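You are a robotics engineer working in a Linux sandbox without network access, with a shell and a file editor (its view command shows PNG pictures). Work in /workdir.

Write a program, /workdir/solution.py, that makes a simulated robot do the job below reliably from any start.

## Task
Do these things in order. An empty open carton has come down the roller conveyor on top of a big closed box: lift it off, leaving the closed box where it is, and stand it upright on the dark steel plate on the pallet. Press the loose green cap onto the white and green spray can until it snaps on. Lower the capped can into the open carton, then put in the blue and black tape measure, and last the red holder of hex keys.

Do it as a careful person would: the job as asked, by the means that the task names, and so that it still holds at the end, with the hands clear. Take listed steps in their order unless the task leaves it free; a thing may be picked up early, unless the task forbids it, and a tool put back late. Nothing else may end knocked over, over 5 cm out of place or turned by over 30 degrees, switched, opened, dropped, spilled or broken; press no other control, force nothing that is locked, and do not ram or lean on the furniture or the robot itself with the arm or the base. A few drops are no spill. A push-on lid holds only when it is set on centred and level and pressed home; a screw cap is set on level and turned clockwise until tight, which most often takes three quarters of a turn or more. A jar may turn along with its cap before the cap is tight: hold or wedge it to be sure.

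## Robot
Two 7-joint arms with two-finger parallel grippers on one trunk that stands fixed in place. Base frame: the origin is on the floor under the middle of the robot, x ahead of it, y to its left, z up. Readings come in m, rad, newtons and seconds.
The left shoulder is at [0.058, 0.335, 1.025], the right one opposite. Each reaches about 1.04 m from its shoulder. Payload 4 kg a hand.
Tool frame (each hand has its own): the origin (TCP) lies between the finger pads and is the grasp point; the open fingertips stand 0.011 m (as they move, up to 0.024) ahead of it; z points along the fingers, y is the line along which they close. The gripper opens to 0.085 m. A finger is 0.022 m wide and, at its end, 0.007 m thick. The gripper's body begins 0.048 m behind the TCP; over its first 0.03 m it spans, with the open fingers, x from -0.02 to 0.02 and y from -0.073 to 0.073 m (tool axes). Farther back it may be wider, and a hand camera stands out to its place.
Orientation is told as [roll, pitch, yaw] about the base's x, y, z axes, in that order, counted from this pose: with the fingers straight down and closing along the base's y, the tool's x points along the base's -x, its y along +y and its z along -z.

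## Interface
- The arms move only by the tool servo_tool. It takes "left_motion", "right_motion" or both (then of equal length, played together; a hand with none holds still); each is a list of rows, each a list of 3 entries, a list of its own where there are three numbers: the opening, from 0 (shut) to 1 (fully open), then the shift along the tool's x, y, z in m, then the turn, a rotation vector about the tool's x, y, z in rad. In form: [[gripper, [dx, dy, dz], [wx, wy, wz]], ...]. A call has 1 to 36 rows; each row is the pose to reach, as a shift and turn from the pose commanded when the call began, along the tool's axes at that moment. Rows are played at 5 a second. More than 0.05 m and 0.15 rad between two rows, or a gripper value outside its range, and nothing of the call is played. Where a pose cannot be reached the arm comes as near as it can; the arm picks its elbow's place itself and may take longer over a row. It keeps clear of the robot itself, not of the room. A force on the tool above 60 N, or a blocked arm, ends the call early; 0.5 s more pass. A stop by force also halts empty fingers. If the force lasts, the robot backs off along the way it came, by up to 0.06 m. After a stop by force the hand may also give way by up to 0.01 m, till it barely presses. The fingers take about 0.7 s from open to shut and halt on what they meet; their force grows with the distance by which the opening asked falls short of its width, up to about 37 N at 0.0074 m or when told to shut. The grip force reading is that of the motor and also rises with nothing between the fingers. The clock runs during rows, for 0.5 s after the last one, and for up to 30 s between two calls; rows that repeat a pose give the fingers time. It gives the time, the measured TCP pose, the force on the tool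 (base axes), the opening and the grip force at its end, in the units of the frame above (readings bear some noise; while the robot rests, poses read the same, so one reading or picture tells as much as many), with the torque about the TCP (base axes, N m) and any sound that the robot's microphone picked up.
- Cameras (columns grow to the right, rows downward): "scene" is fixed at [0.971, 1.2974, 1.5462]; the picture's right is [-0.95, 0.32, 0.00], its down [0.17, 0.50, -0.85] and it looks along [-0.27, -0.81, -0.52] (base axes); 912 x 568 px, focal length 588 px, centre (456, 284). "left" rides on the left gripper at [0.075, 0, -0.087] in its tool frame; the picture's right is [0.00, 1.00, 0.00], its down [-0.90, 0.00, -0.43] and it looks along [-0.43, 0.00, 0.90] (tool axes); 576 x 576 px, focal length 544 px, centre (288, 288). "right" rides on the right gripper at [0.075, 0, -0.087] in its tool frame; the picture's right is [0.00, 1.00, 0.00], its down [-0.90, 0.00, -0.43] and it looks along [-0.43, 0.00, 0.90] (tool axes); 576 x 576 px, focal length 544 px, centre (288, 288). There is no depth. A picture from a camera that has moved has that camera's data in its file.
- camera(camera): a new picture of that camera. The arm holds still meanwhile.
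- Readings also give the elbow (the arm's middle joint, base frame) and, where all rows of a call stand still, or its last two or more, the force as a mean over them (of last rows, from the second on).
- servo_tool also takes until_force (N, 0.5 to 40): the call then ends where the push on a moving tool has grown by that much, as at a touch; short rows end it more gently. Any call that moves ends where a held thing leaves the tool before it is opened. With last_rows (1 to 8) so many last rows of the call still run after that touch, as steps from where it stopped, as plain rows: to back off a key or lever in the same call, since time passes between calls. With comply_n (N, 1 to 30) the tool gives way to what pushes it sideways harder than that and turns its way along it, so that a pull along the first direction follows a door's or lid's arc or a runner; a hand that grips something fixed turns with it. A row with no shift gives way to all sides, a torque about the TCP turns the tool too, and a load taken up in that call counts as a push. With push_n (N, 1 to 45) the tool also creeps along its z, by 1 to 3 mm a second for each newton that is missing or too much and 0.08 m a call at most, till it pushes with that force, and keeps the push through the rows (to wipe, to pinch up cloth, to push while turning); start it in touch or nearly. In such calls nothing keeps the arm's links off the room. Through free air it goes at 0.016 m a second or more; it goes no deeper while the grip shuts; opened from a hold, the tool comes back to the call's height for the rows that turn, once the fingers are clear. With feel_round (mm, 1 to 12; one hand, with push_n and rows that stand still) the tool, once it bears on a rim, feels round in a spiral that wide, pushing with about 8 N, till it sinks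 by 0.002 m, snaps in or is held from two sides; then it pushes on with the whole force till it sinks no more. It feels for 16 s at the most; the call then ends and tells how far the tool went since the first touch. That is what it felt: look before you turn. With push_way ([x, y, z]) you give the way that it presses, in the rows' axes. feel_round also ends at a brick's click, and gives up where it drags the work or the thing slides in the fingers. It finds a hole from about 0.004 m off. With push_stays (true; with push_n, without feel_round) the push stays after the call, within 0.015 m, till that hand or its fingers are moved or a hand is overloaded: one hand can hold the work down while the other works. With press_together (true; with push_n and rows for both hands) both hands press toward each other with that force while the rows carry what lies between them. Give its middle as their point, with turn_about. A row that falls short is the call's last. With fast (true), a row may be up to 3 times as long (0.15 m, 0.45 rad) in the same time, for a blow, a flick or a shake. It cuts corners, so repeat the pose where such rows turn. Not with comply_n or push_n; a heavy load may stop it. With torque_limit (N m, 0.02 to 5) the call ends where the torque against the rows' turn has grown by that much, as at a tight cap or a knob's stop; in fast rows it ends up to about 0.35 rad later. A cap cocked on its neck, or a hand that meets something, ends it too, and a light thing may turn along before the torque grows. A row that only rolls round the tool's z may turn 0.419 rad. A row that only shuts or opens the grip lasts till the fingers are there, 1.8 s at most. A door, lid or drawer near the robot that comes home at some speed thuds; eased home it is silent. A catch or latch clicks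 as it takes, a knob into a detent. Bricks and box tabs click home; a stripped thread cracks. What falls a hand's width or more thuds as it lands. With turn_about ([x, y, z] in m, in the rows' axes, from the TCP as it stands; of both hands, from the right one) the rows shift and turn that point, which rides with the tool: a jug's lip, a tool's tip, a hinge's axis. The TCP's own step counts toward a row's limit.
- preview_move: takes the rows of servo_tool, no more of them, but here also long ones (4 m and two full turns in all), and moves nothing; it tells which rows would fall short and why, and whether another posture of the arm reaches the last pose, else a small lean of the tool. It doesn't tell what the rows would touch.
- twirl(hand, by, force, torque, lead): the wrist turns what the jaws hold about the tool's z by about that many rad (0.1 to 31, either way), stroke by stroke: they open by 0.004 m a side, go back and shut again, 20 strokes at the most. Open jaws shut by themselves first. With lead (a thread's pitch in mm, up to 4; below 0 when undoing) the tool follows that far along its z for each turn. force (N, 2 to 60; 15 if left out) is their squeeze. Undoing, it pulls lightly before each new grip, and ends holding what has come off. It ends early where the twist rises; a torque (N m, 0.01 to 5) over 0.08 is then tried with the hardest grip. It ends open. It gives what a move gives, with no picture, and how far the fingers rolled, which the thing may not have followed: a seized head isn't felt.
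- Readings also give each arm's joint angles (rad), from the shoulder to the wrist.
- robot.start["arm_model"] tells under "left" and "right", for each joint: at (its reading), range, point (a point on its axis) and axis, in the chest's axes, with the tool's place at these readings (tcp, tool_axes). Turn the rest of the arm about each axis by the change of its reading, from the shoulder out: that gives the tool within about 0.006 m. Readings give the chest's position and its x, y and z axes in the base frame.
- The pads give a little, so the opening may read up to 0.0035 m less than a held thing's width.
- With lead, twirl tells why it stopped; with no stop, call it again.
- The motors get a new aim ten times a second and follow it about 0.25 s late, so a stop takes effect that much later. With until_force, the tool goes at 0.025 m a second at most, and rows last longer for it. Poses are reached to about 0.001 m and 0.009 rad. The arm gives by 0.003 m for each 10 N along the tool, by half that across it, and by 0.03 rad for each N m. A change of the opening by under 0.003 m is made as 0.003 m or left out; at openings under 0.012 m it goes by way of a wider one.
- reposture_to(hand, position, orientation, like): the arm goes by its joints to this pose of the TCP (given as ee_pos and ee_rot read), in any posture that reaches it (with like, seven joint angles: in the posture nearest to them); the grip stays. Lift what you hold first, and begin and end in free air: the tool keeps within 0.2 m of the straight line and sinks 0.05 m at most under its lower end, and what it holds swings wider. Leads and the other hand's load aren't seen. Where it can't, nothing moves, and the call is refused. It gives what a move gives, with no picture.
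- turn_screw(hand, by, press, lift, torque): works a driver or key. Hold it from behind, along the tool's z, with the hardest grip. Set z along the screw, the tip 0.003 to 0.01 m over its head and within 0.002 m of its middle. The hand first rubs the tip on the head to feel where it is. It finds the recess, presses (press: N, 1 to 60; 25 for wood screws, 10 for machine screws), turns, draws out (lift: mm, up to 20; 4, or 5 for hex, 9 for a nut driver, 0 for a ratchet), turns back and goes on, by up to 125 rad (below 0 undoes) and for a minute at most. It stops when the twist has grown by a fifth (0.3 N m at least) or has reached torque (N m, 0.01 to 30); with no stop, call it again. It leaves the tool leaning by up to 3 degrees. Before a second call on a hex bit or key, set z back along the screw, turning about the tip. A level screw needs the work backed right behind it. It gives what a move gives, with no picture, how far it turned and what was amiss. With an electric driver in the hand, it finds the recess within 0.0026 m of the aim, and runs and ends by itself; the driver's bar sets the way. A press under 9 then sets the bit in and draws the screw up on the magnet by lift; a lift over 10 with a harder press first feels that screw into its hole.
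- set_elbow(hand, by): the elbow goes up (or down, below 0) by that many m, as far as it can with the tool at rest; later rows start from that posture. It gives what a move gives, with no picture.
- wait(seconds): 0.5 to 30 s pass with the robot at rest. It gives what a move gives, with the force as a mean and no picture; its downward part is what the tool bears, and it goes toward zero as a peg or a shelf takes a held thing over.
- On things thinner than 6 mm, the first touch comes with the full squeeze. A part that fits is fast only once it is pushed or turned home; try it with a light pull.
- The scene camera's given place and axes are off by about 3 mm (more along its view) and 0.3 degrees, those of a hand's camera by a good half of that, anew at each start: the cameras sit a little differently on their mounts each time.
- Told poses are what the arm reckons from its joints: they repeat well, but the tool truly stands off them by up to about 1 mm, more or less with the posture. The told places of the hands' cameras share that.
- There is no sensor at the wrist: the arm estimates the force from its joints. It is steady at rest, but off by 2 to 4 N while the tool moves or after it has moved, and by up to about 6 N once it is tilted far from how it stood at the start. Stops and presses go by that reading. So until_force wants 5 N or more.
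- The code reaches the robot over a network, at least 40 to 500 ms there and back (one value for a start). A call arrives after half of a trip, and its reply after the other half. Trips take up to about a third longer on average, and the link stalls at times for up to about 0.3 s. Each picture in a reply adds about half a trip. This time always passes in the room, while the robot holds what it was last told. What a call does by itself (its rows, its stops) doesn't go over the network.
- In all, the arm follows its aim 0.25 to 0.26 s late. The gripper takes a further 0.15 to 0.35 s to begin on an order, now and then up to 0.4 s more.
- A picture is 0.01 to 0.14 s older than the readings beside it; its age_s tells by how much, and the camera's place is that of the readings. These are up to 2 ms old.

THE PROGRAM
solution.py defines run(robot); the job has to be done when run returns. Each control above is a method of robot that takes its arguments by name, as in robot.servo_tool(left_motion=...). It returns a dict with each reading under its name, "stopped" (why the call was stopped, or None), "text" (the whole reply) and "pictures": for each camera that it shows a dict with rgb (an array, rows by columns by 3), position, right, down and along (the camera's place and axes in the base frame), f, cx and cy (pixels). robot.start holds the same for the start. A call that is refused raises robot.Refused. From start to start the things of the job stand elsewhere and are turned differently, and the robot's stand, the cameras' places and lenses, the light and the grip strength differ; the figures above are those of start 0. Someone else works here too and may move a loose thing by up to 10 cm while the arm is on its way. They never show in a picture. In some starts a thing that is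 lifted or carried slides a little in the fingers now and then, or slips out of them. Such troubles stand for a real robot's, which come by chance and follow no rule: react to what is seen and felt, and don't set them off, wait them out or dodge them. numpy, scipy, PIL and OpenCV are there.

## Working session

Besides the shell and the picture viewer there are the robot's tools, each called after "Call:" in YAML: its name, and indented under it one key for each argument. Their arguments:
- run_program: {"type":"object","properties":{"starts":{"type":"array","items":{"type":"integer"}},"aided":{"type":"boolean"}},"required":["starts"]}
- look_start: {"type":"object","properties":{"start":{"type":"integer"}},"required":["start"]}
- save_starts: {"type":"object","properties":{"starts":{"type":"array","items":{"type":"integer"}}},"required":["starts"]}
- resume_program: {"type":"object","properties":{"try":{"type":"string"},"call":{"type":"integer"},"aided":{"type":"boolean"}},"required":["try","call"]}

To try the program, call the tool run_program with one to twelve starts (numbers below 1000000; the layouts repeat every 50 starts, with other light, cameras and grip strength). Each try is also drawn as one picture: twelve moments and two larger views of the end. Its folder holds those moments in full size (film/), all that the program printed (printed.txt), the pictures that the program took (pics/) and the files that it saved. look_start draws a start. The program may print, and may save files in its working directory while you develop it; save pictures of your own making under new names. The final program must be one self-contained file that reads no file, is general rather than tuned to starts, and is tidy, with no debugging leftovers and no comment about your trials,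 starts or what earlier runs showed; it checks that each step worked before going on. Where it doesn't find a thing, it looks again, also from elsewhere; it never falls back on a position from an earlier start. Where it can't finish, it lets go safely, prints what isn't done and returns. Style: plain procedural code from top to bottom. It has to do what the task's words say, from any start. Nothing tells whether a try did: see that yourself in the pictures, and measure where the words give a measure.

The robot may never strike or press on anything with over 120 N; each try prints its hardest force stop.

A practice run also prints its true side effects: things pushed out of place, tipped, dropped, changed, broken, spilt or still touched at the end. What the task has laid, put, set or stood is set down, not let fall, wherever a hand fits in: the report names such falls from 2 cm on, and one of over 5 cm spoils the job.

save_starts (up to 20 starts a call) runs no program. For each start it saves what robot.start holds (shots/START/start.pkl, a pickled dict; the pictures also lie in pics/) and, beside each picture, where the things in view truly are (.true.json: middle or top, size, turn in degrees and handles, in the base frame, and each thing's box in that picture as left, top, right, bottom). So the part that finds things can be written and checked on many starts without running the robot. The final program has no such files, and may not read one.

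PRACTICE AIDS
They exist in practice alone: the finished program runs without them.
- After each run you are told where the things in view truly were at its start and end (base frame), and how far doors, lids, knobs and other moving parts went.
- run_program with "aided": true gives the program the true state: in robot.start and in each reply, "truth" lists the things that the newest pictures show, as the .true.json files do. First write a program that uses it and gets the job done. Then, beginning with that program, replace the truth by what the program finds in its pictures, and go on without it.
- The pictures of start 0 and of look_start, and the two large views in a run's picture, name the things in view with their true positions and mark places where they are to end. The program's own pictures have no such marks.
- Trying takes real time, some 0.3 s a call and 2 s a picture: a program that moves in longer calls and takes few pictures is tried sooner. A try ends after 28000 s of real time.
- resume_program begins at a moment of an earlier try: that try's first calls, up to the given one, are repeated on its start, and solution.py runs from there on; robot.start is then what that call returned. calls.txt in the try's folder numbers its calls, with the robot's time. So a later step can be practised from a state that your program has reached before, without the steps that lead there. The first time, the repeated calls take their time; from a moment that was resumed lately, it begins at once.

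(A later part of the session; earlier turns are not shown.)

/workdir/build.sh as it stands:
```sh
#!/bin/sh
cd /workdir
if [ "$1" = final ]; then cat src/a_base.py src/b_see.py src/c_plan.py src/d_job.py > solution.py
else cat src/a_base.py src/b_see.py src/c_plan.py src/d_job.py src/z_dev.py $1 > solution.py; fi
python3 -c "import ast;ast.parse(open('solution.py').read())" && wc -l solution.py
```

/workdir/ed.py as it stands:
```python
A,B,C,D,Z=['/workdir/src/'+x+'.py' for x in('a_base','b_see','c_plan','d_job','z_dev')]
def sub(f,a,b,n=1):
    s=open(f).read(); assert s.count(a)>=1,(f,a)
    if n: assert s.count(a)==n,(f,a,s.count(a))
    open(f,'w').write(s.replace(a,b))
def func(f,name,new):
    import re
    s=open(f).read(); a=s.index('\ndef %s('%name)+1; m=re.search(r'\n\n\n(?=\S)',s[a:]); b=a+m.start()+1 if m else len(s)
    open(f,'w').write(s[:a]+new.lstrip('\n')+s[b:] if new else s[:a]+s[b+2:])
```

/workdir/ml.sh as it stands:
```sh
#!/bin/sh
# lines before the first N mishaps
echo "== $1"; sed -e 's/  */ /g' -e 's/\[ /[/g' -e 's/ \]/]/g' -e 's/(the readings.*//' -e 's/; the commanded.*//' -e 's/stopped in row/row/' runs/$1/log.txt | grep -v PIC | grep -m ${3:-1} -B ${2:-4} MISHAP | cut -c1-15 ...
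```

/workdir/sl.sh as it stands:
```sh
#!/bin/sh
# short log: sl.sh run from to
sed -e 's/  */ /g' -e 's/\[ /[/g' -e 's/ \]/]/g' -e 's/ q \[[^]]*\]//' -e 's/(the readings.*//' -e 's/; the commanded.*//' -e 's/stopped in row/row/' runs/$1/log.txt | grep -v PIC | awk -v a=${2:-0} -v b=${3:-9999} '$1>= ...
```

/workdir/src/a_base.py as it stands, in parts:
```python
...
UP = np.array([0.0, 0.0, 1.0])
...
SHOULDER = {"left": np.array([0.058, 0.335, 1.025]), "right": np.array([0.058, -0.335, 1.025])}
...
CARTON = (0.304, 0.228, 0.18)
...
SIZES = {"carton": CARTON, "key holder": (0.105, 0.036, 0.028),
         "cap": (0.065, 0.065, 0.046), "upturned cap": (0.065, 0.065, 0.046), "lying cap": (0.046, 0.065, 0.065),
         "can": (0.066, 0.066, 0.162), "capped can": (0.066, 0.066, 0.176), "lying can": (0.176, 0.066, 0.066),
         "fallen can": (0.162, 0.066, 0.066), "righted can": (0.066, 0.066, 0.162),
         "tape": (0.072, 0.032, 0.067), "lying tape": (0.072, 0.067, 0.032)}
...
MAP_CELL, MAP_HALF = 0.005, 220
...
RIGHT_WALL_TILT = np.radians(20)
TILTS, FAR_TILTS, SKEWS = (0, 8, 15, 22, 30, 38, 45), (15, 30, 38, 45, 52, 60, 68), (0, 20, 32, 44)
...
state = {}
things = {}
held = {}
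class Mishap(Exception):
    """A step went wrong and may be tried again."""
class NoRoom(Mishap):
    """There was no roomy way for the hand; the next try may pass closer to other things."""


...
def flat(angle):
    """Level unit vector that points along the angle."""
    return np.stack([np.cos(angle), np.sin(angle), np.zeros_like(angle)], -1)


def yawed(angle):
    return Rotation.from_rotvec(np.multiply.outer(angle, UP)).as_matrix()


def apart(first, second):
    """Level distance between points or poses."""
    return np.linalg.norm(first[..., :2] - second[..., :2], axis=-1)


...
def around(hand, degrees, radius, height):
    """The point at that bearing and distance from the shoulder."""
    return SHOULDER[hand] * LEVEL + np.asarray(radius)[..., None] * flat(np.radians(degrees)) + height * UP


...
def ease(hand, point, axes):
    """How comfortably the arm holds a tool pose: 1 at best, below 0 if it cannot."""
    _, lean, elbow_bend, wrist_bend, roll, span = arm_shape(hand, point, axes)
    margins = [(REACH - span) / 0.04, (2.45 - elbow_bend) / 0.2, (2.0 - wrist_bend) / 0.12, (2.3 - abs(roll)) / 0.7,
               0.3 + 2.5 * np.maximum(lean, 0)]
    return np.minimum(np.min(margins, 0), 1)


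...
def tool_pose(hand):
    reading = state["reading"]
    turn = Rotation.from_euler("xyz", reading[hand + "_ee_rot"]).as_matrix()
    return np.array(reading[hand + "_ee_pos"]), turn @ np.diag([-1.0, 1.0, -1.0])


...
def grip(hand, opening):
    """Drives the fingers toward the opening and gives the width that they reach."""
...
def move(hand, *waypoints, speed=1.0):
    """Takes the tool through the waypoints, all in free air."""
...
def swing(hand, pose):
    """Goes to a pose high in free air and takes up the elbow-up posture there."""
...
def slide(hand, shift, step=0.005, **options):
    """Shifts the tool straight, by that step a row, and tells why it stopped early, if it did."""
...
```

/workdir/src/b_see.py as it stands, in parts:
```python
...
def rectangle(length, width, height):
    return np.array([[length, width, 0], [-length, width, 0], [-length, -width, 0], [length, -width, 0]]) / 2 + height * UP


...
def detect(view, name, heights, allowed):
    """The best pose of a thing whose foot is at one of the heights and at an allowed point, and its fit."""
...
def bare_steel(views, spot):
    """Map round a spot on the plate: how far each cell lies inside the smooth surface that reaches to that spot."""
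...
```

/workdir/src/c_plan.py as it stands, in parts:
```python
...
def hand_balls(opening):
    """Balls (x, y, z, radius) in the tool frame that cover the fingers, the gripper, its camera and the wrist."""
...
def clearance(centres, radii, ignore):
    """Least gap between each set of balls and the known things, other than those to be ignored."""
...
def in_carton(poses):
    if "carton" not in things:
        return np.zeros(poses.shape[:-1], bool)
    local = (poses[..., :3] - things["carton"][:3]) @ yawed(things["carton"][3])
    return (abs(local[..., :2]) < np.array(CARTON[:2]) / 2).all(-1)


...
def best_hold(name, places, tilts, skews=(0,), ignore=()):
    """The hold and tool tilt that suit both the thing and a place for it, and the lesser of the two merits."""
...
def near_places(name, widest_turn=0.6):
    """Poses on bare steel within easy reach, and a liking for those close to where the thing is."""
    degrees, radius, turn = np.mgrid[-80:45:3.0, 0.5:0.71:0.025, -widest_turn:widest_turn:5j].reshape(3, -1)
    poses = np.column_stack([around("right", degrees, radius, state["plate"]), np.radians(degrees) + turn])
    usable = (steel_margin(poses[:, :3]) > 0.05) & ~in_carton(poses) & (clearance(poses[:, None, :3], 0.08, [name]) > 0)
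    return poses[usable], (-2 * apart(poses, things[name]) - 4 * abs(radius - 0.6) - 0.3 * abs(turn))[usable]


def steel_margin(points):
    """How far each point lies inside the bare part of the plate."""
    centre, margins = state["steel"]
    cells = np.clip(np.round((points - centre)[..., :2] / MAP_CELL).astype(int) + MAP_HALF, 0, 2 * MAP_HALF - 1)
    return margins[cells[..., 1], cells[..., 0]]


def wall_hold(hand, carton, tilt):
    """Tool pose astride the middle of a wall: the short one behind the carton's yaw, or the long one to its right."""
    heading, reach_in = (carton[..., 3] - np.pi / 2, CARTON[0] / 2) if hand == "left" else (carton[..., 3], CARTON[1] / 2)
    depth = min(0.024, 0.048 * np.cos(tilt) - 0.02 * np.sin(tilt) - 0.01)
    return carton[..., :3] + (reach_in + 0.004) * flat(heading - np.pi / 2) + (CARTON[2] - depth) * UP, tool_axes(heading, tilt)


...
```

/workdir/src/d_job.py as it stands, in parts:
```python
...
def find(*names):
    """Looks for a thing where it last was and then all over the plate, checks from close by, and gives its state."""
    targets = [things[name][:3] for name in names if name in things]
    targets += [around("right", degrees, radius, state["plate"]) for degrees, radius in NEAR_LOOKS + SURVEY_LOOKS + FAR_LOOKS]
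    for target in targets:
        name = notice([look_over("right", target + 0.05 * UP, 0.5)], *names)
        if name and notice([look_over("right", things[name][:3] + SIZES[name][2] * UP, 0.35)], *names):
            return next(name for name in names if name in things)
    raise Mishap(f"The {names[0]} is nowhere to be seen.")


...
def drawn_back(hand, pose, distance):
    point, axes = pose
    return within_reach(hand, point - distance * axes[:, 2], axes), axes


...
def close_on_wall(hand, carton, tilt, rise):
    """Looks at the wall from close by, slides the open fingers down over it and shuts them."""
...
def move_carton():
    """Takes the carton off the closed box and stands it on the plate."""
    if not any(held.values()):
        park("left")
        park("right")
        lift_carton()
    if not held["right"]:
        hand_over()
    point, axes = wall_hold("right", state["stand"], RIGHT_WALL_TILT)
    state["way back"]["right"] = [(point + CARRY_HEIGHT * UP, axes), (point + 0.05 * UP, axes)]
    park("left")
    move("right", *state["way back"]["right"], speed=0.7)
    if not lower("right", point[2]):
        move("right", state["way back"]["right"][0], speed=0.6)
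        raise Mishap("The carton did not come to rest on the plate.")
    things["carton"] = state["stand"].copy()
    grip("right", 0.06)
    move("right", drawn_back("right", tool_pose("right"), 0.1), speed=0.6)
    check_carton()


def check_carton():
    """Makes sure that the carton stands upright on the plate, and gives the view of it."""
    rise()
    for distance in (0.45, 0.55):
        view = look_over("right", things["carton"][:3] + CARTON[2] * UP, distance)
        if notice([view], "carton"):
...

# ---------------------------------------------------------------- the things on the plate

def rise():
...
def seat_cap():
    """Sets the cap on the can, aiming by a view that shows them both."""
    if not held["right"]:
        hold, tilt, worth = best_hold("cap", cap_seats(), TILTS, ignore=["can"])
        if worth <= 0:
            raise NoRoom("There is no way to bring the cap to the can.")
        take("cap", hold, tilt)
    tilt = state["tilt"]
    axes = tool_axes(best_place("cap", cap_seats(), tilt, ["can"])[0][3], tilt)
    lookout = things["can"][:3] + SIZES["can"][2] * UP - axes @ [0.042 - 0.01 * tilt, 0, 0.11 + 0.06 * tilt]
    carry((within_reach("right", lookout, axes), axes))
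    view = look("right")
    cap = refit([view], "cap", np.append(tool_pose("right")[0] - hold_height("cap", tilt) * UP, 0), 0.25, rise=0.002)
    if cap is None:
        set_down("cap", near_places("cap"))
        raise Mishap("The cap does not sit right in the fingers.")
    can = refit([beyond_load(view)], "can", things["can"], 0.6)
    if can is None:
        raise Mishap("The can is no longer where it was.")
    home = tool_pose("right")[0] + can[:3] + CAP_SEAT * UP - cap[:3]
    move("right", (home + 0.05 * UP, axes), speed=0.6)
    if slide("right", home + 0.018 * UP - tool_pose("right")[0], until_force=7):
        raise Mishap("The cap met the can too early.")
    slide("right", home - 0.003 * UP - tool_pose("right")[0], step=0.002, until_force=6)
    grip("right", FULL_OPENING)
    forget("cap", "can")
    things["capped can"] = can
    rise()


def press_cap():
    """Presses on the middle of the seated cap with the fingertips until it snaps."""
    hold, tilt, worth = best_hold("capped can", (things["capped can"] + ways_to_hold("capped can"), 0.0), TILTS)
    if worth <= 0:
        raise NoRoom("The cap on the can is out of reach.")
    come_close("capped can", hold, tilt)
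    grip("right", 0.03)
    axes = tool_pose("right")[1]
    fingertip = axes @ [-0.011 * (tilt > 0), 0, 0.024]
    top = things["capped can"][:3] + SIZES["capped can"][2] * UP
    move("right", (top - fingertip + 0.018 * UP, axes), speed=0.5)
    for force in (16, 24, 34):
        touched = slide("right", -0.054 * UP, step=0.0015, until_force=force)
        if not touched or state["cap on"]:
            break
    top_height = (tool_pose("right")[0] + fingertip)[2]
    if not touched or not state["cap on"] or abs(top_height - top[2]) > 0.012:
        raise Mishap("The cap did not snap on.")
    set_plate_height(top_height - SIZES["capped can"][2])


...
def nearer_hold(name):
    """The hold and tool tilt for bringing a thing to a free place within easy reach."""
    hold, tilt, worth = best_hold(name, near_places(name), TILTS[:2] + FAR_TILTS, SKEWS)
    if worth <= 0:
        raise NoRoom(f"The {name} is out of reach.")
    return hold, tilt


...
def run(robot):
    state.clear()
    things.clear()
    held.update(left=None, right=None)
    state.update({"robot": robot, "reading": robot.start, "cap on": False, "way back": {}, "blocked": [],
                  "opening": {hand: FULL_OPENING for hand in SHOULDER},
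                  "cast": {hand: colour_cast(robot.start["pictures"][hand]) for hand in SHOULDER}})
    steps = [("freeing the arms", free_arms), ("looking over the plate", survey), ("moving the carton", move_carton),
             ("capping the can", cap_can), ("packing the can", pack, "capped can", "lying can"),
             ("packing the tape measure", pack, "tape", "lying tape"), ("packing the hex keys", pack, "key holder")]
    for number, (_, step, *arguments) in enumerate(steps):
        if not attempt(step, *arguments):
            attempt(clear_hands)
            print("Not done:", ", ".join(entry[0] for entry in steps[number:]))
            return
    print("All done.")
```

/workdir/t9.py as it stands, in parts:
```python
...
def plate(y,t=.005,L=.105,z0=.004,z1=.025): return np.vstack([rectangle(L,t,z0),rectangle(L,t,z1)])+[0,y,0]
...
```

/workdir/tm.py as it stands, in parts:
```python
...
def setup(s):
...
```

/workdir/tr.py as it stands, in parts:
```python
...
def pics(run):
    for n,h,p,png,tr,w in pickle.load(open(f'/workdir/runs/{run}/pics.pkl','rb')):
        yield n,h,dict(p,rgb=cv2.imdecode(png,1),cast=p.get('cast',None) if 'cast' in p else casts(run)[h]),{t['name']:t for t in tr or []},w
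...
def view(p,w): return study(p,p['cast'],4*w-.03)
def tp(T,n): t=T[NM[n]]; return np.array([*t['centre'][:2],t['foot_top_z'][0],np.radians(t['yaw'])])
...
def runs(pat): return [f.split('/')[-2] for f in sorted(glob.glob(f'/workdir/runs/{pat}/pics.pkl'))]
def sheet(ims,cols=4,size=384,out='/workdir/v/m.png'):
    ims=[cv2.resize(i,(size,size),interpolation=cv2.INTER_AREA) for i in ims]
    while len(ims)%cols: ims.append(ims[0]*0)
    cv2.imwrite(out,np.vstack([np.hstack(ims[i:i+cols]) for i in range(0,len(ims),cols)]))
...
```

View /workdir/v/m.png

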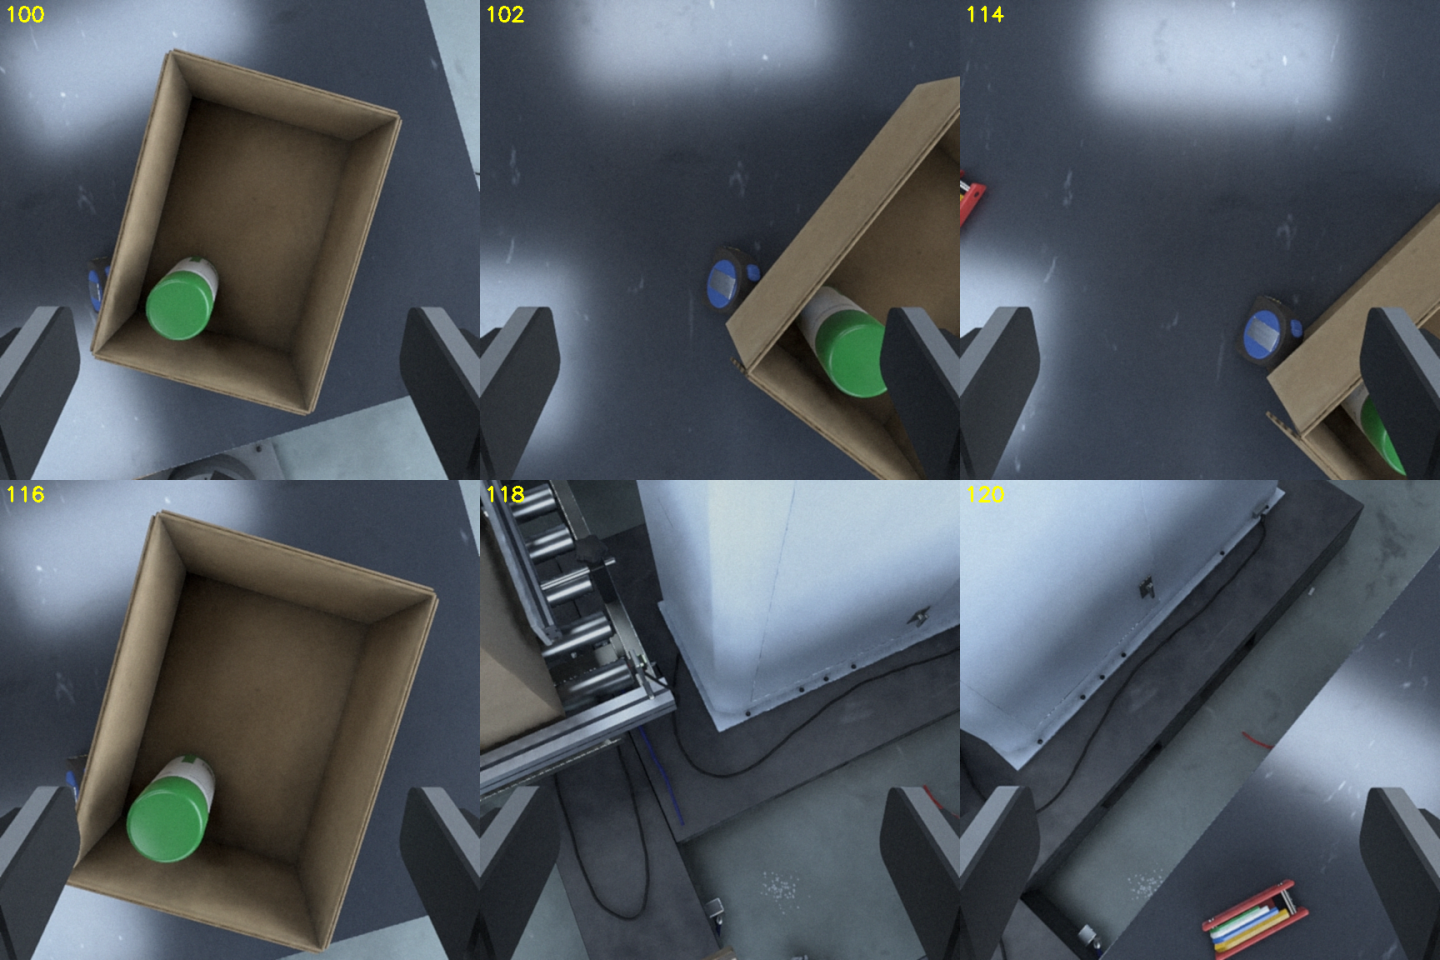

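```bash
cd /workdir && cat tv2.py z_res.py z_drop.py tm.py | cut -c1-220; nproc
```

```text
from tr import *
import multiprocessing as mp
cv2.setNumThreads(1)
names=sys.argv[2].split(',')
def job(run):
    out=[]
    for n,h,p,T,w in pics(run):
        if p['position'][2]<1.15 or w<.055: continue
        v=None
        for k in names:
            if (h=='left')!=(k=='carton') or (k=='carton' and p['position'][2]<1.33): continue
            if k in('can','cap') and n>30: continue
            v=v or view(p,w)
            H=CARTON_HEIGHTS if k=='carton' else [.728]
            t0=time.time(); pose,fit=detect(v,k,H,lambda f:apart(f,SHOULDER[h])<1.1); dt=time.time()-t0
            t=tp(T,k) if NM[k] in T else None
            vis=0 if t is None else lookup(v['clear'],silhouette(v,LOOKS[k][0][0],t[None])[0]).mean()
            err=9 if t is None or pose is None else np.linalg.norm(pose[:3]-t[:3])
            out.append((k,run,n,fit,err,vis,dt))
    return out
with mp.Pool() as P: R=sum(P.map(job,runs(sys.argv[1])),[])
for k in names:
    r=[x for x in R if x[0]==k]; tol=.02
    good=np.array([x[3] for x in r if x[4]<tol and x[5]>.8]); bad=sorted([(round(x[3],2),x[1][2:],x[2],round(x[4],3),round(x[5],1)) for x in r if x[4]>=tol])[::-1]
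    miss=[(x[1][2:],x[2],round(x[3],2)) for x in r if x[5]>.95 and (x[4]>=tol or x[3]<GOOD_FIT[k])]
    print(k,len(r),'t%.1f'%np.mean([x[6] for x in r]),'good',len(good),np.round(np.percentile(good,[0,2,10,50]),2),'\n  false',*bad[:7],'\n  miss',len(miss),*miss[:8])


# ---- resume harness: carton stands already; begin with the recovery of can and cap
_CARTON=[.69,-.6,.728,1.56]; PLATE_HEIGHTS=np.array([.728])
def _resumed(robot):
    global notice, carton_stand
    held.update(left=None,right=None)
    state.update({"robot":robot,"reading":robot.start,"cap on":False,"way back":{},"blocked":[],"least gap":.002,"retries":0,"opening":{'left':.06,'right':FULL_OPENING},"cast":{'left':np.zeros(3),'right':np.zeros(3)}})
    state['cast']['right']=colour_cast(robot.camera(camera='right')['pictures']['right'])
    n,c=notice,carton_stand
    notice=lambda v,*k: True if k==('can',) else n(v,*k)
    carton_stand=lambda:None
    survey(); notice,carton_stand=n,c
    things['carton']=np.array(_CARTON); check_carton()
    first=[1]
    def recap():
        if first: first.pop(); raise Mishap('resumed')
        cap_can()
    print(attempt(recap) and attempt(pack,"capped can","lying can"))
_run=_resumed


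# ---- forced drops
_DROPS={'cap':1,'capped can':1,'tape':1,'key holder':1}
_command=command
_D={}
def command(control,**kw):
    mover="left" if "left_motion" in kw else "right"
    if not _D:
        _D['rng']=np.random.default_rng(int(state['robot'].start['pictures']['scene']['rgb'].sum())%100000+_SEED); _D['left']=dict(_DROPS); _D['count']=None
    name=held[mover]
    if name is None: _D['count']=None
    if control=='servo_tool' and name and _D['left'].get(name,0)>0 and (name!='carton' or (mover=='right' and not held['left'])):
        rows=kw[mover+'_motion']
        if _D['count'] is None: _D['count']=int(_D['rng'].integers(*{'cap':(5,20),'carton':(2,40)}.get(name,(5,30))))
        if 'until_force' in kw: _D['count']=0
        if _D['count']<len(rows):
            k=_D['count']; rows=rows[:k]+[[1.0,r[1],r[2]] for r in rows[k:k+3]]
            _D['left'][name]-=1; kw.pop('until_force',None); kw[mover+'_motion']=rows
            r=state['reading']=state['robot'].servo_tool(**kw); state['robot'].wait(seconds=1.0)
            sound=str(r.get('heard')); state['cap on']=state['cap on'] and 'pop' not in sound
            held[mover],state['fell']=None,True; things[name][:2]=tool_pose(mover)[0][:2]; state['opening'][mover]=FULL_OPENING
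            raise Mishap('FORCED DROP of the '+name)
        _D['count']-=len(rows)
    return _command(control,**kw)
_SEED=0
import sys,time
from lib import *
exec(''.join(open('src/'+f).read() for f in('a_base.py','b_see.py','c_plan.py')))
NM={'cap':'lid','can':'chain lube can','tape':'tape measure','key holder':'hex key set','lying can':'chain lube can','lying tape':'tape measure','carton':'open cardboard box'}
def setup(s):
    T=truth(s);R,o=room(s); things.clear(); state['plate']=.728; state['retries']=0; state['least gap']=.002; state['blocked']=[]
    things['cap']=np.array([*(R@[-.035,-.145,0]+o)[:2],.728,0])
    for n in('can','tape','key holder'): things[n]=np.array([*T[NM[n]]['centre'][:2],.728,np.radians(T[NM[n]]['yaw'])])
    rows,cols=np.mgrid[-MAP_HALF:MAP_HALF,-MAP_HALF:MAP_HALF]*MAP_CELL; c=things['cap'][:3].copy()
    P=c+np.dstack([cols,rows,0*rows]); Q=(P-o)@R; d=P-SHOULDER['right']; r=np.hypot(d[...,0],d[...,1]); az=np.degrees(np.arctan2(d[...,1],d[...,0]))
    m=(Q[...,0]>-.115)&(Q[...,1]<-.07)&(Q[...,1]>-1.05)&(r>.33)&(r<1)&(az>-88)
    for p in things.values(): m&=apart(P,p)>.06
    state['steel']=(c,cv2.distanceTransform(m.astype(np.uint8),cv2.DIST_L2,5)*MAP_CELL); return R,o
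TT=[0,8,15,22,30,38,45]
if __name__=='__main__':
  for s in (map(int,sys.argv[1:]) if sys.argv[1:] else range(50)):
    R,o=setup(s); t0=time.time()
    things['carton']=carton_stand(); m=things['carton'][:3]; h=things['carton'][3]
    out='%2d r%.2f h%4.0f|'%(s,apart(m,SHOULDER['right']),np.degrees(wrap(h-bearing('right',m))))
    h,t,w=best_hold('cap',cap_seats(),TT,ignore=['can']); out+='cap t%2.0f %.1f|'%(np.degrees(t),w)
    W_=[w]; things['capped can']=things.pop('can'); del things['cap']
    for n in('capped can','tape','key holder'):
        h,t,w=best_hold(n,carton_places(n),TT)
        if w<=0 or w<.25 and apart(things[n],SHOULDER['right'])>.68:
            h,t,w=best_hold(n,near_places(n),FAR_TILTS,SKEWS); p,w2=best_place(n,near_places(n),t); out+='FETCH t%.0f s%.0f %.1f r%.2f '%(np.degrees(t),np.degrees(wrap(2*h[3]))/2,w,apart(p,SHOULDER['right'])); things[n]=
            h,t,w=best_hold(n,carton_places(n),TT)
        p,w2=best_place(n,carton_places(n),t); things[n]=p; W_.append(w)
        l=(p[:3]-things['carton'][:3])@yawed(things['carton'][3])
        out+='%s t%2.0f %.1f (%3.0f %2.0f)|'%(n[:3],np.degrees(t),w,l[0]*100,l[1]*100)
    if min(W_)<.5 or sys.argv[1:]: print(out)
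  print(time.time()-t0)
2
```

```bash
cd /workdir && ./ml.sh 034_start23 8 2; ./ml.sh 034_start44 8 2; ./ml.sh 034_start39 5 1; cat runs/034_start*/printed.txt | sort | uniq -c | sort -rn | head -20
```

```text
== 034_start23
 112.8 refit cap 0.74 [0.573 -0.262 0.725 0.] err [-0.1 0.2 -2.5] yaw -0 tilt 0
 112.8 plate err -2.5
 114.1 #50 servo r 1 [0.573 -0.262 0.83] w0.0851/0 F [0. 1. 1.] q [-0.1 0.7 -0.3 1.5 0.3 0.9 -0.1] 
 117.9 #51 servo r 16 [0.572 -0.262 0.754] w0.0851/0 F [-3. -0. -0.] q [-0.1 0.9 -0.3 1.6 0.3 0.7 -0.1] 
 119.8 #52 servo r 1 [0.574 -0.262 0.754] w0.0619/9 F [-3. -1. -0.] q [-0.1 0.9 -0.3 1.6 0.3 0.7 -0.1] 
 121.1 #53 servo r 3 [0.572 -0.262 0.8] w0.0619/8 F [-0. 1. 1.] q [-0.1 0.8 -0.3 1.6 0.3 0.8 -0.1] 
 122.8 #54 servo r 16 [0.516 -0.365 0.84] w0.0593/0 F [-0. -0. 1.] q [-0.3 0.6 -0.3 1.8 0.3 0.8 -0.2] row 6 (right hand): the held thing left the tool
 124.5 #55 wait r 0 [0.517 -0.365 0.84] w0.0593/0 F [-0. -0. 1.] q [-0.3 0.6 -0.3 1.8 0.3 0.8 -0.2] 
 124.5 MISHAP The cap slipped out of the right hand.
--
 264.1 #126 servo r 16 [0.618 -0.51 0.976] w0.0703/0 F [-0. 1. 1.] q [-0.5 0.8 -0.4 1. 0.3 1.4 1.1] 
 264.1 refit key holder 0.57 [0.619 -0.509 0.728 0.909] err [1.8 -0.9 0.2] yaw 0 tilt 0
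 266.0 #128 servo r 4 [0.619 -0.508 0.833] w0.0703/0 F [1. 1. 3.] q [-0.5 0.9 -0.3 1.2 0.3 1.1 1.] 
 266.0 refit key holder 0.60 [0.619 -0.509 0.728 0.912] err [1.5 -1.1 0.2] yaw 0 tilt 0
 267.3 #130 servo r 1 [0.619 -0.509 0.831] w0.0703/0 F [0. 0. 3.] q [-0.5 0.9 -0.3 1.2 0.3 1.1 1.] 
 270.9 #131 servo r 15 [0.618 -0.509 0.758] w0.0703/0 F [0. 0. -0.] q [-0.5 1. -0.3 1.3 0.3 0.9 1.] 
 272.6 #132 servo r 1 [0.618 -0.509 0.758] w0.0236/0 F [0. 0. 0.] q [-0.5 1. -0.3 1.3 0.3 0.9 1.] 
 274.2 #133 servo r 1 [0.618 -0.509 0.758] w0.0703/0 F [0. 0. 0.] q [-0.5 1. -0.3 1.3 0.3 0.9 1.] 
 274.2 MISHAP The fingers did not close well on the key holder.
== 034_start44
 76.4 #31 servo r 3 [0.561 -0.118 1.154] w0.0705/0 F [2. -0. -1.] q [0.3 0.4 -0.4 1.2 0.3 1.4 -0.6] 
 80.1 #32 servo r 14 [0.584 -0.12 1.093] w0.0705/0 F [2. 0. 0.] q [0.2 0.4 -0.3 1.3 0.3 1.2 -0.6] 
 81.8 #33 servo r 1 [0.584 -0.12 1.092] w0.0140/28 F [4. -0. 1.] q [0.3 0.4 -0.3 1.3 0.3 1.2 -0.6] 
 83.6 #34 servo l 1 [4.210e-01 -1.000e-03 1.099e+00] w0.0599/0 F [-1. 0. 1.] q [-0. 0.3 -0.6 1.5 -0.3 1.1 1.1] 
 85.2 #35 servo l 4 [0.42 0.05 1.186] w0.0599/0 F [-2. -0. -0.] q [-0.1 0.2 -0.6 1.4 -0.4 1.4 1.1] 
 90.2 #36 repos l 0 [0.384 0.66 1.2] w0.0599/0 F [0. -0. 2.] q [-0.8 0.3 0. 1. -0. 1.7 0.] 
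 97.0 #37 servo r 35 [0.189 -0.822 1.089] w0.0000/22 F [2. 1. -0.] q [-1. 0.2 0.3 1.5 -0. 1.1 -0.2] thud row 31 (right hand): the held thing left the 
 98.8 #38 wait r 0 [0.189 -0.822 1.089] w0.0000/22 F [2. 1. -0.] q [-1. 0.2 0.3 1.5 -0. 1.1 -0.2] 
 98.8 MISHAP The carton slipped out of the right hand.
--
 195.7 refit capped can 0.73 [0.64 -0.527 0.728 0.] err [0. -2.1 -0.1] yaw -0 tilt 0
 197.2 #88 servo r 1 [0.64 -0.527 0.959] w0.0848/0 F [2. -1. 0.] q [-0.4 0.8 -0.2 0.9 0.2 1.4 -0.] 
 197.2 refit capped can 0.72 [0.64 -0.527 0.728 0.] err [-0.3 -2.1 -0.1] yaw -0 tilt 0
 198.9 #90 servo r 1 [0.64 -0.527 0.958] w0.0848/0 F [3. -1. -2.] q [-0.4 0.8 -0.2 0.9 0.2 1.4 -0.] 
 202.7 #91 servo r 15 [0.64 -0.527 0.884] w0.0848/0 F [2. 2. -1.] q [-0.4 0.9 -0.2 1.1 0.2 1.2 -0.] 
 204.2 #92 servo r 1 [0.64 -0.527 0.884] w0.0651/28 F [3. 3. 0.] q [-0.4 0.9 -0.2 1.1 0.2 1.2 -0.] 
 205.8 #93 servo r 3 [0.64 -0.528 0.93] w0.0537/0 F [2. 1. 1.] q [-0.4 0.8 -0.2 1. 0.2 1.3 -0.] row 3 (right hand): the held thing left the tool
 207.5 #94 wait r 0 [0.64 -0.528 0.93] w0.0537/0 F [2. 2. 1.] q [-0.4 0.8 -0.2 1. 0.2 1.3 -0.] 
 207.5 MISHAP The capped can slipped out of the right hand.
== 034_start39
 54.0 #23 servo l 13 [0.819 0.365 0.996] w0.0604/0 F [-1. 2. 2.] q [-0.3 1. -0.3 0.6 -0.2 1.3 1.] 
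 55.6 #24 servo l 1 [0.819 0.365 0.998] w0.0167/20 F [0. 1. 2.] q [-0.3 1. -0.3 0.6 -0.2 1.3 1.] 
 57.1 #25 servo l 3 [0.827 0.358 1.028] w0.0104/20 F [-2. 2. 3.] q [-0.2 1. -0.3 0.3 -0.2 1.4 0.9] 
 59.0 #26 servo l 9 [0.769 0.35 1.108] w0.0000/16 F [-0. 0. 1.] q [-0.3 0.8 -0.3 0.6 -0.2 1.4 0.9] row 5 (left hand): the held thing left the tool
 60.8 #27 wait r 0 [0.383 -0.66 1.2] w0.0604/0 F [-2. -2. 2.] q [-0.8 0.3 0. 1. -0. 1.7 0.] 
 60.8 MISHAP The carton slipped out of the left hand.
     11 All done.
      9 The tape is nowhere to be seen.
      3 The tape slipped out of the right hand.
      2 The key holder slipped out of the right hand.
      2 The carton slipped out of the right hand.
      1 The key holder is no longer where it was.
      1 The fingers met something on their way to the key holder.
      1 The fingers did not close well on the key holder.
      1 The carton slipped out of the left hand.
      1 The capped can slipped out of the right hand.
      1 The cap slipped out of the right hand.
      1 Not done: packing the tape measure, packing the hex keys
```

```bash
cd /workdir && ./sl.sh 034_start23 270 290 | head -14; ./ml.sh 034_start44 6 4 | tail -9;  T=$(grep "met something" runs/034_start44/log.txt | awk '{print $1}'); ./sl.sh 034_start44 $T 999 | head -14; cp -r src src_v4
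```

```text
 270.9 #131 servo r 15 [0.618 -0.509 0.758] w0.0703/0 F [0. 0. -0.] 
 272.6 #132 servo r 1 [0.618 -0.509 0.758] w0.0236/0 F [0. 0. 0.] 
 274.2 #133 servo r 1 [0.618 -0.509 0.758] w0.0703/0 F [0. 0. 0.] 
 274.2 MISHAP The fingers did not close well on the key holder.
 276.5 #134 servo r 8 [0.618 -0.508 0.978] w0.0703/0 F [1. 0. 1.] 
 277.7 #135 servo r 1 [0.618 -0.508 0.978] w0.0851/0 F [1. 0. 2.] 
 281.5 #136 repos r 0 [0.288 -0.821 1.248] w0.0851/0 F [0. 0. 2.] 
 281.5 detect carton 0.45 [0.289 -0.821 0.728 1.556] err [-1.2 -0.9 0.2] yaw 0 tilt 0
 285.3 #138 repos r 0 [0.603 -0.504 1.168] w0.0851/0 F [-1. -1. 1.] 
 285.3 detect key holder 0.49 [0.547 -0.563 0.728 0.918] err [0.5 0.3 0.2] yaw 1 tilt 0
 288.3 #140 repos r 0 [0.526 -0.553 0.996] w0.0851/0 F [-1. -0. 0.] 
 288.3 detect key holder 0.52 [0.547 -0.563 0.728 0.916] err [1. 0.4 0.2] yaw 0 tilt 0
 288.3 hold key holder [-0. -0. -0. 0.] tilt 0 worth 0.93
 282.7 MISHAP The tape slipped out of the right hand.
--
 352.1 #158 servo r 18 [0.708 -0.35 0.976] w0.0705/0 F [2. 1. 1.] q [-0.1 0.9 -0.4 0.6 0.3 1.6 1.] 
 352.1 refit key holder 0.56 [0.708 -0.351 0.728 1.109] err [2.1 -2.6 -0.1] yaw -0 tilt 0
 354.6 #160 servo r 4 [0.707 -0.349 0.833] w0.0705/0 F [0. 0. 1.] q [-0.2 1. -0.3 0.9 0.3 1.2 1.] 
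 354.6 refit key holder 0.56 [0.708 -0.35 0.728 1.112] err [2.2 -1.9 -0.1] yaw -0 tilt 0
 356.1 #162 servo r 1 [0.709 -0.35 0.832] w0.0705/0 F [1. 2. 0.] q [-0.2 1. -0.3 0.9 0.3 1.2 1.] 
 360.1 #163 servo r 16 [0.709 -0.351 0.773] w0.0705/0 F [1. -0. 2.] q [-0.2 1.1 -0.3 1. 0.3 1.1 1.] row 15 (right hand): the force on the tool changed
 360.1 MISHAP The fingers met something on their way to the key holder.
 360.1 #163 servo r 16 [0.709 -0.351 0.773] w0.0705/0 F [1. -0. 2.] row 15 (right hand): the force on the tool changed by as 
 360.1 MISHAP The fingers met something on their way to the key holder.
 362.3 #164 servo r 7 [0.708 -0.35 0.977] w0.0705/0 F [1. 0. 0.] 
 363.7 #165 servo r 1 [0.708 -0.35 0.977] w0.0853/0 F [2. 0. -1.] 
 367.6 #166 repos r 0 [0.288 -0.814 1.249] w0.0853/0 F [2. 0. 0.] 
 367.6 detect carton 0.45 [0.289 -0.814 0.728 1.56] err [-0.1 -3. -0.1] yaw -1 tilt 0
 372.1 #168 repos r 0 [0.65 -0.348 1.164] w0.0853/0 F [3. -1. 1.] 
 372.1 detect key holder 0.53 [0.642 -0.36 0.728 1.115] err [0.2 -1.7 -0.1] yaw -0 tilt 0
 375.7 #170 repos r 0 [0.595 -0.358 0.992] w0.0853/0 F [3. 0. 1.] 
 375.7 detect key holder 0.51 [0.643 -0.36 0.728 1.118] err [1. -2. -0.1] yaw 0 tilt 0
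 375.7 hold key holder [-0. -0. -0. 0.] tilt 0 worth 0.97
 379.1 #172 servo r 1 [0.595 -0.358 0.992] w0.0705/0 F [3. 0. 1.] 
 381.9 #173 servo r 10 [0.643 -0.358 0.978] w0.0705/0 F [1. 2. 1.] 
 381.9 refit key holder 0.56 [0.643 -0.361 0.728 1.115] err [0.7 -2.8 -0.1] yaw -0 tilt 0
```

```bash
cd /workdir && python3 - <<'E'
from ed import *
func(C,'carton_stand','''
def stand_margins(poses, ignore):
    """At each pose of the carton: the ease of holding it, how far it is inside the bare steel and how far from other things."""
    edge = np.array([[x, y, 0] for x in np.linspace(-1, 1, 7) for y in np.linspace(-1, 1, 5)]) * (np.array(CARTON) / 2 + 0.022)
    footprint = poses[:, None, :3] + edge @ yawed(poses[:, 3]).transpose(0, 2, 1)
    point, axes = wall_hold("right", poses, RIGHT_WALL_TILT)
    comfort = np.minimum(ease("right", point, axes), ease("right", point + 0.2 * UP, axes) + 0.3)
    return comfort, steel_margin(footprint).min(1), clearance(footprint, 0.0, ignore)


def carton_stand():
    """A pose for the carton on bare steel, clear of the other things and within easy reach."""
    degrees, radius, heading = np.mgrid[-85:40:2.0, 0.44:0.8:0.02, -np.pi:np.pi:np.pi / 18].reshape(3, -1)
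    poses = np.column_stack([around("right", degrees, radius, state["plate"]), heading])
    poses = poses[steel_margin(poses[:, :3]) > CARTON[1] / 2 + 0.02]
    if len(poses) > 0:
        comfort, inside, gap = stand_margins(poses, ["carton"])
        worth = np.min([comfort, (inside - 0.025) / 0.03, (gap - 0.035) / 0.055], 0)
        best = np.argmax(worth - 4 * abs(apart(poses, SHOULDER["right"]) - 0.54) * (worth > 0))
        if worth[best] > 0:
            return poses[best]
    raise Mishap("There is no free place for the carton on the plate.")


def nearest_wall(spot):
    """How far a spot lies outside the carton's nearest wall, and that wall's outward direction."""
    frame = yawed(things["carton"][3])
    local = (spot[:3] - things["carton"][:3]) @ frame
    beyond = abs(local[:2]) - np.array(CARTON[:2]) / 2
    return beyond.max(), np.sign(local[beyond.argmax()]) * frame[:, beyond.argmax()]


def carton_retreat(outward, ignore):
    """The carton's pose, turned to the long wall to be held, and a shift that draws it back from the outward direction."""
    back, aside, turn = np.mgrid[0.03:0.111:0.02, -0.15:0.151:0.03, 0:np.pi:2j].reshape(3, -1)
    shifts = np.outer(aside, np.cross(UP, outward)) - np.outer(back, outward)
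    starts = things["carton"] + np.outer(turn, [0, 0, 0, 1])
    ends = starts + np.column_stack([shifts, 0 * turn])
    point, axes = wall_hold("right", starts, RIGHT_WALL_TILT)
    balls = hand_balls(0.06)
    hand_gap = clearance(point[:, None] + balls[:, :3] @ axes.transpose(0, 2, 1), balls[:, 3], ["carton"])
    comfort, inside, gap = stand_margins(ends, ignore)
    worth = np.min([comfort, ease("right", point, axes), hand_gap / 0.01, (inside - 0.005) / 0.03, (gap - 0.01) / 0.055], 0)
    liking = 20 * back - 3 * abs(aside) - 4 * abs(apart(ends, SHOULDER["right"]) - 0.54)
    best = np.argmax(np.where(worth > 0, worth + liking, -np.inf))
    if worth[best] <= 0:
        raise NoRoom("The carton has nowhere to give way to.")
    return starts[best], shifts[best]
''')
sub(D,'''# ---------------------------------------------------------------- the things on the plate
''','''def make_room(names, within):
    """If a second try has found no room, drags the carton away from a named thing that is within that gap of it."""
    if state["least gap"] > 0 or held["right"] or not state["carton stands"]:
        return
    gap, outward = min([nearest_wall(things[name]) for name in names if name in things], key=lambda wall: wall[0])
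    if gap > within:
        return
    check_carton()
    packed = [name for name in things if in_carton(things[name])]
    carton, shift = carton_retreat(outward, packed + list(names))
    swing("right", drawn_back("right", wall_hold("right", carton, RIGHT_WALL_TILT), 0.2))
    grip("right", 0.06)
    close_on_wall("right", carton, RIGHT_WALL_TILT, 0.0)
    start = tool_pose("right")[0]
    slide("right", shift, step=0.004, until_force=15)
    for name in packed:
        things[name][:2] += (tool_pose("right")[0] - start)[:2]
    leave_carton()


# ---------------------------------------------------------------- the things on the plate
''')
sub(D,'''    things["carton"] = state["stand"].copy()
    grip("right", 0.06)
    move("right", drawn_back("right", tool_pose("right"), 0.1), speed=0.6)
    check_carton()
''','''    things["carton"] = state["stand"].copy()
    leave_carton()
    state["carton stands"] = True


def leave_carton():
    """Takes the right hand off the carton's wall and sees that the carton stands."""
    grip("right", 0.06)
    move("right", drawn_back("right", tool_pose("right"), 0.1), speed=0.6)
    check_carton()
''')
sub(D,'''    raise Mishap(f"The {names[0]} is nowhere to be seen.")''','''    make_room(names, 0.25)
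    raise NoRoom(f"The {names[0]} is nowhere to be seen.")''')
sub(D,'''            raise NoRoom("There is no way to bring''','''            make_room(["cap", "can"], 0.09)
            raise NoRoom("There is no way to bring''')
sub(D,'''        raise NoRoom("The cap on the can is out''','''        make_room(["capped can"], 0.09)
        raise NoRoom("The cap on the can is out''')
sub(D,'''        raise NoRoom(f"The {name} is out of reach.")''','''        make_room([name], 0.09)
        raise NoRoom(f"The {name} is out of reach.")''')
sub(D,'''"cap on": False, "way back": {}, "blocked": [],''','''"carton stands": False, "cap on": False, "way back": {}, "blocked": [],''')
sub(A,'''"""There was no roomy way for the hand; the next try may pass closer to other things."""''','''"""There was no roomy way for the hand, or no clear view; the next try may pass closer to other things."""''')
E
cat > mkres.py <<'E'
# mkres.py RUN pic# 'step args' -> z_st.py : resume harness with state rebuilt from the run's survey pictures and the truth at a picture
import sys,base64,zlib
from tr import *
run,k=sys.argv[1],int(sys.argv[2])
P=list(pics(run)); V=[view(p,w) for n,h,p,T,w in P[:4]]
T0={}; [T0.update(x[3]) for x in P[:4]]
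pose,fit=max([detect(v,'cap',[.728],in_range) for v in V],key=lambda x:x[1])
steel=bare_steel(V,pose[:3]); T={}
for x in P:
    if x[0]<=k: T.update(x[3])
th={n:[*map(float,tp(T,n)[:2]),.728,float(tp(T,n)[3])] for n in sys.argv[3].split(',')}
open('z_st.py','w').write(f'''

import base64,zlib
def _resumed(robot):
    held.update(left=None,right=None)
    state.update({{"robot":robot,"reading":robot.start,"cap on":{'capped can' in th},"carton stands":True,"way back":{{}},"blocked":[],"plate":.728,"opening":{{'left':.06,'right':robot.start['right_grip_width']}},"cast":{{'left':np.zeros(3),'right':np.array({list(map(float,P[0][2]['cast']))},np.float32)}}}})
    state['steel']=np.array({list(map(float,pose[:3]))}),np.frombuffer(zlib.decompress(base64.b64decode({base64.b64encode(zlib.compress(np.minimum(steel*500,255).astype(np.uint8).tobytes()))})),np.uint8).reshape(440,440)/500
    things.update({{n:np.array(p) for n,p in {th}.items()}})
    {sys.argv[5] if sys.argv[5:] else 'pass'}
    first=[1]
    def again(step,*a):
        if first: first.pop(); raise Mishap('resumed')
        step(*a)
    print({sys.argv[4]})
_run=_resumed
''')
state.update(plate=.728,steel=(pose[:3],steel)); things.update({n:np.array(p) for n,p in th.items()})
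for n in th:
    if n!='carton' and not in_carton(things[n]):
        g,o=nearest_wall(things[n]); print(n,g,o)
        try: print(carton_retreat(o,[m for m in things if in_carton(things[m])]+[n]))
        except Exception as e: print(e)
E
python3 mkres.py 034_start18 102 'carton,capped can,tape,key holder' 'attempt(again,pack,"tape","lying tape") and attempt(pack,"key holder")' 'things["tape"][:2]=.462,-.709' && ./build.sh z_st.py; sed -n 95,101p runs/034_start18/calls.txt | cut -c1-120
```

```text
tape 0.030530613804469628 [ 0.9877  0.1564 -0.    ]
(array([ 0.289 , -0.826 ,  0.728 ,  4.8695]), array([-0.0296, -0.0047,  0.    ]))
key holder 0.39322986548531935 [ 0.9877  0.1564 -0.    ]
(array([ 0.289 , -0.826 ,  0.728 ,  4.8695]), array([-0.0296, -0.0047,  0.    ]))
1325 solution.py
95 198.1 s servo_tool
96 203.0 s servo_tool
97 204.6 s wait
98 206.2 s servo_tool
99 208.8 s reposture_to
100 208.9 s camera
101 212.1 s reposture_to
```

```bash
cd /workdir && cat > t19.py <<'E'
from tr import *
ims=[]
for run in runs(sys.argv[1]):
    P=list(pics(run)); V=[view(p,w) for n,h,p,T,w in P[:4]]
    pose,fit=max([detect(v,'cap',[.728],in_range) for v in V],key=lambda x:x[1])
    steel=bare_steel(V,pose[:3]); T={}
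    for x in P:
        if 'open cardboard box' in x[3] and x[3]['open cardboard box']['centre'][2]<.83: T=x[3]; break
    im=cv2.cvtColor(((steel>0)*80+np.minimum(steel*900,170)).astype(np.uint8),cv2.COLOR_GRAY2BGR)
    c=tp(T,'carton'); px=lambda q:np.round((q[...,:2]-pose[:2])/MAP_CELL+MAP_HALF).astype(np.int32)
    cv2.polylines(im,[px(rectangle(.348,.272,0)@yawed(c[3]).T+c[:3])],True,(0,160,255),1)
    cv2.circle(im,tuple(map(int,px(SHOULDER['right']))),4,(0,0,255),-1)
    ims.append(cv2.putText(np.ascontiguousarray(im[::-1]),run,(5,20),0,.6,(0,255,255),1))
sheet(ims,4,360)
E
python3 t19.py '034_start*'
```

```text
(no output)
```

View /workdir/v/m.png

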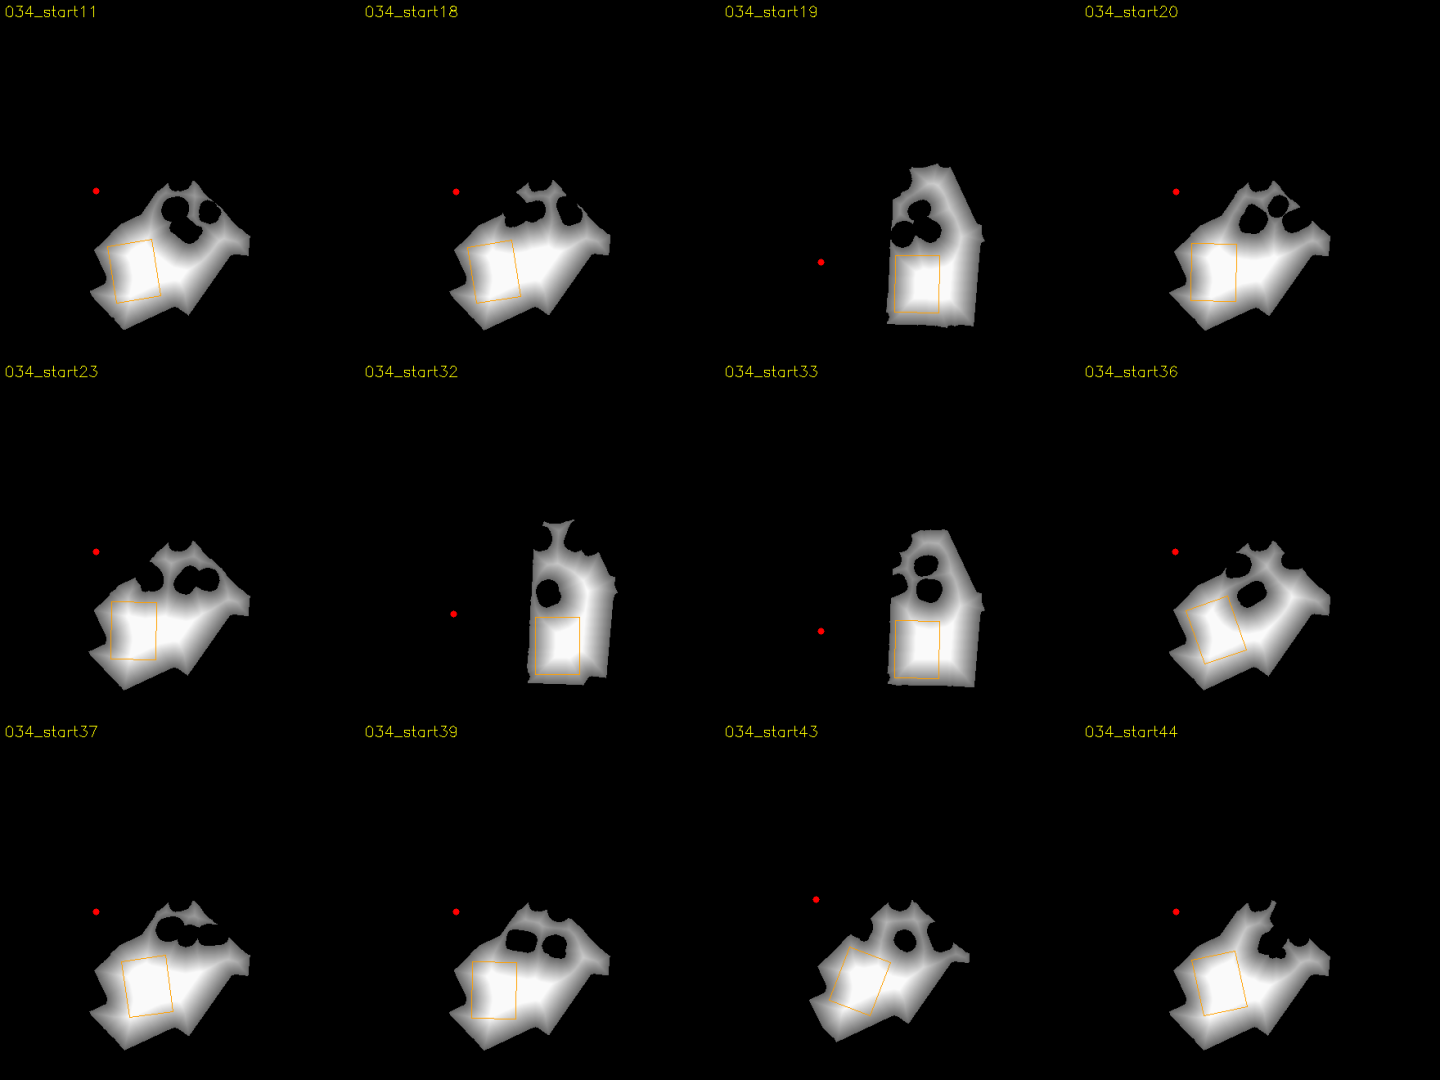

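```bash
cd /workdir && cat > t20.py <<'E'
from tm import *
import tm
rng=np.random.default_rng(0)
for name in ('lying tape','tape','key holder','lying can','lying cap'):
  out=name
  for g in (0.0,.02,.04,.06):
    ok=[]
    for s in (18,19,23,33,37,44):
        setup(s); things['carton']=c=carton_stand(); [things.pop(n) for n in ('cap','can','tape','key holder')]; state['least gap']=-.002
        for k in range(3):
            spot=np.array([.62,-.3,.728]) if s not in(19,33) else np.array([.6,0,.728]); spot[:2]+=rng.normal(size=2)*.06
            _,o=nearest_wall(spot); F=yawed(c[3]); ax=np.argmax(abs(o@F)); t=np.cross(UP,o)
            yaw=rng.uniform(0,6.28) if 'can' not in name else np.arctan2(t[1],t[0])+rng.normal()*.15
            L,W,_=SIZES[name]; half=abs(flat(yaw)@o)*L/2+abs(flat(yaw+np.pi/2)@o)*W/2
            things[name]=np.append(c[:3]+o*(CARTON[ax]/2+half+g)+t*rng.uniform(-1,1)*CARTON[1-ax]/2,yaw)
            ok.append(best_hold(name,near_places(name),TILTS[:2]+FAR_TILTS,SKEWS)[2]>0)
    out+=' g%.2f:%d/%d'%(g,sum(ok),len(ok))
  print(out,flush=True)
E
timeout 570 python3 t20.py
```

```text
lying tape g0.00:0/18 g0.02:5/18 g0.04:18/18 g0.06:18/18
tape g0.00:0/18 g0.02:13/18 g0.04:15/18 g0.06:18/18
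key holder g0.00:4/18 g0.02:13/18 g0.04:14/18 g0.06:18/18
lying can g0.00:0/18 g0.02:2/18 g0.04:8/18 g0.06:18/18
lying cap g0.00:0/18 g0.02:1/18 g0.04:12/18 g0.06:18/18
```

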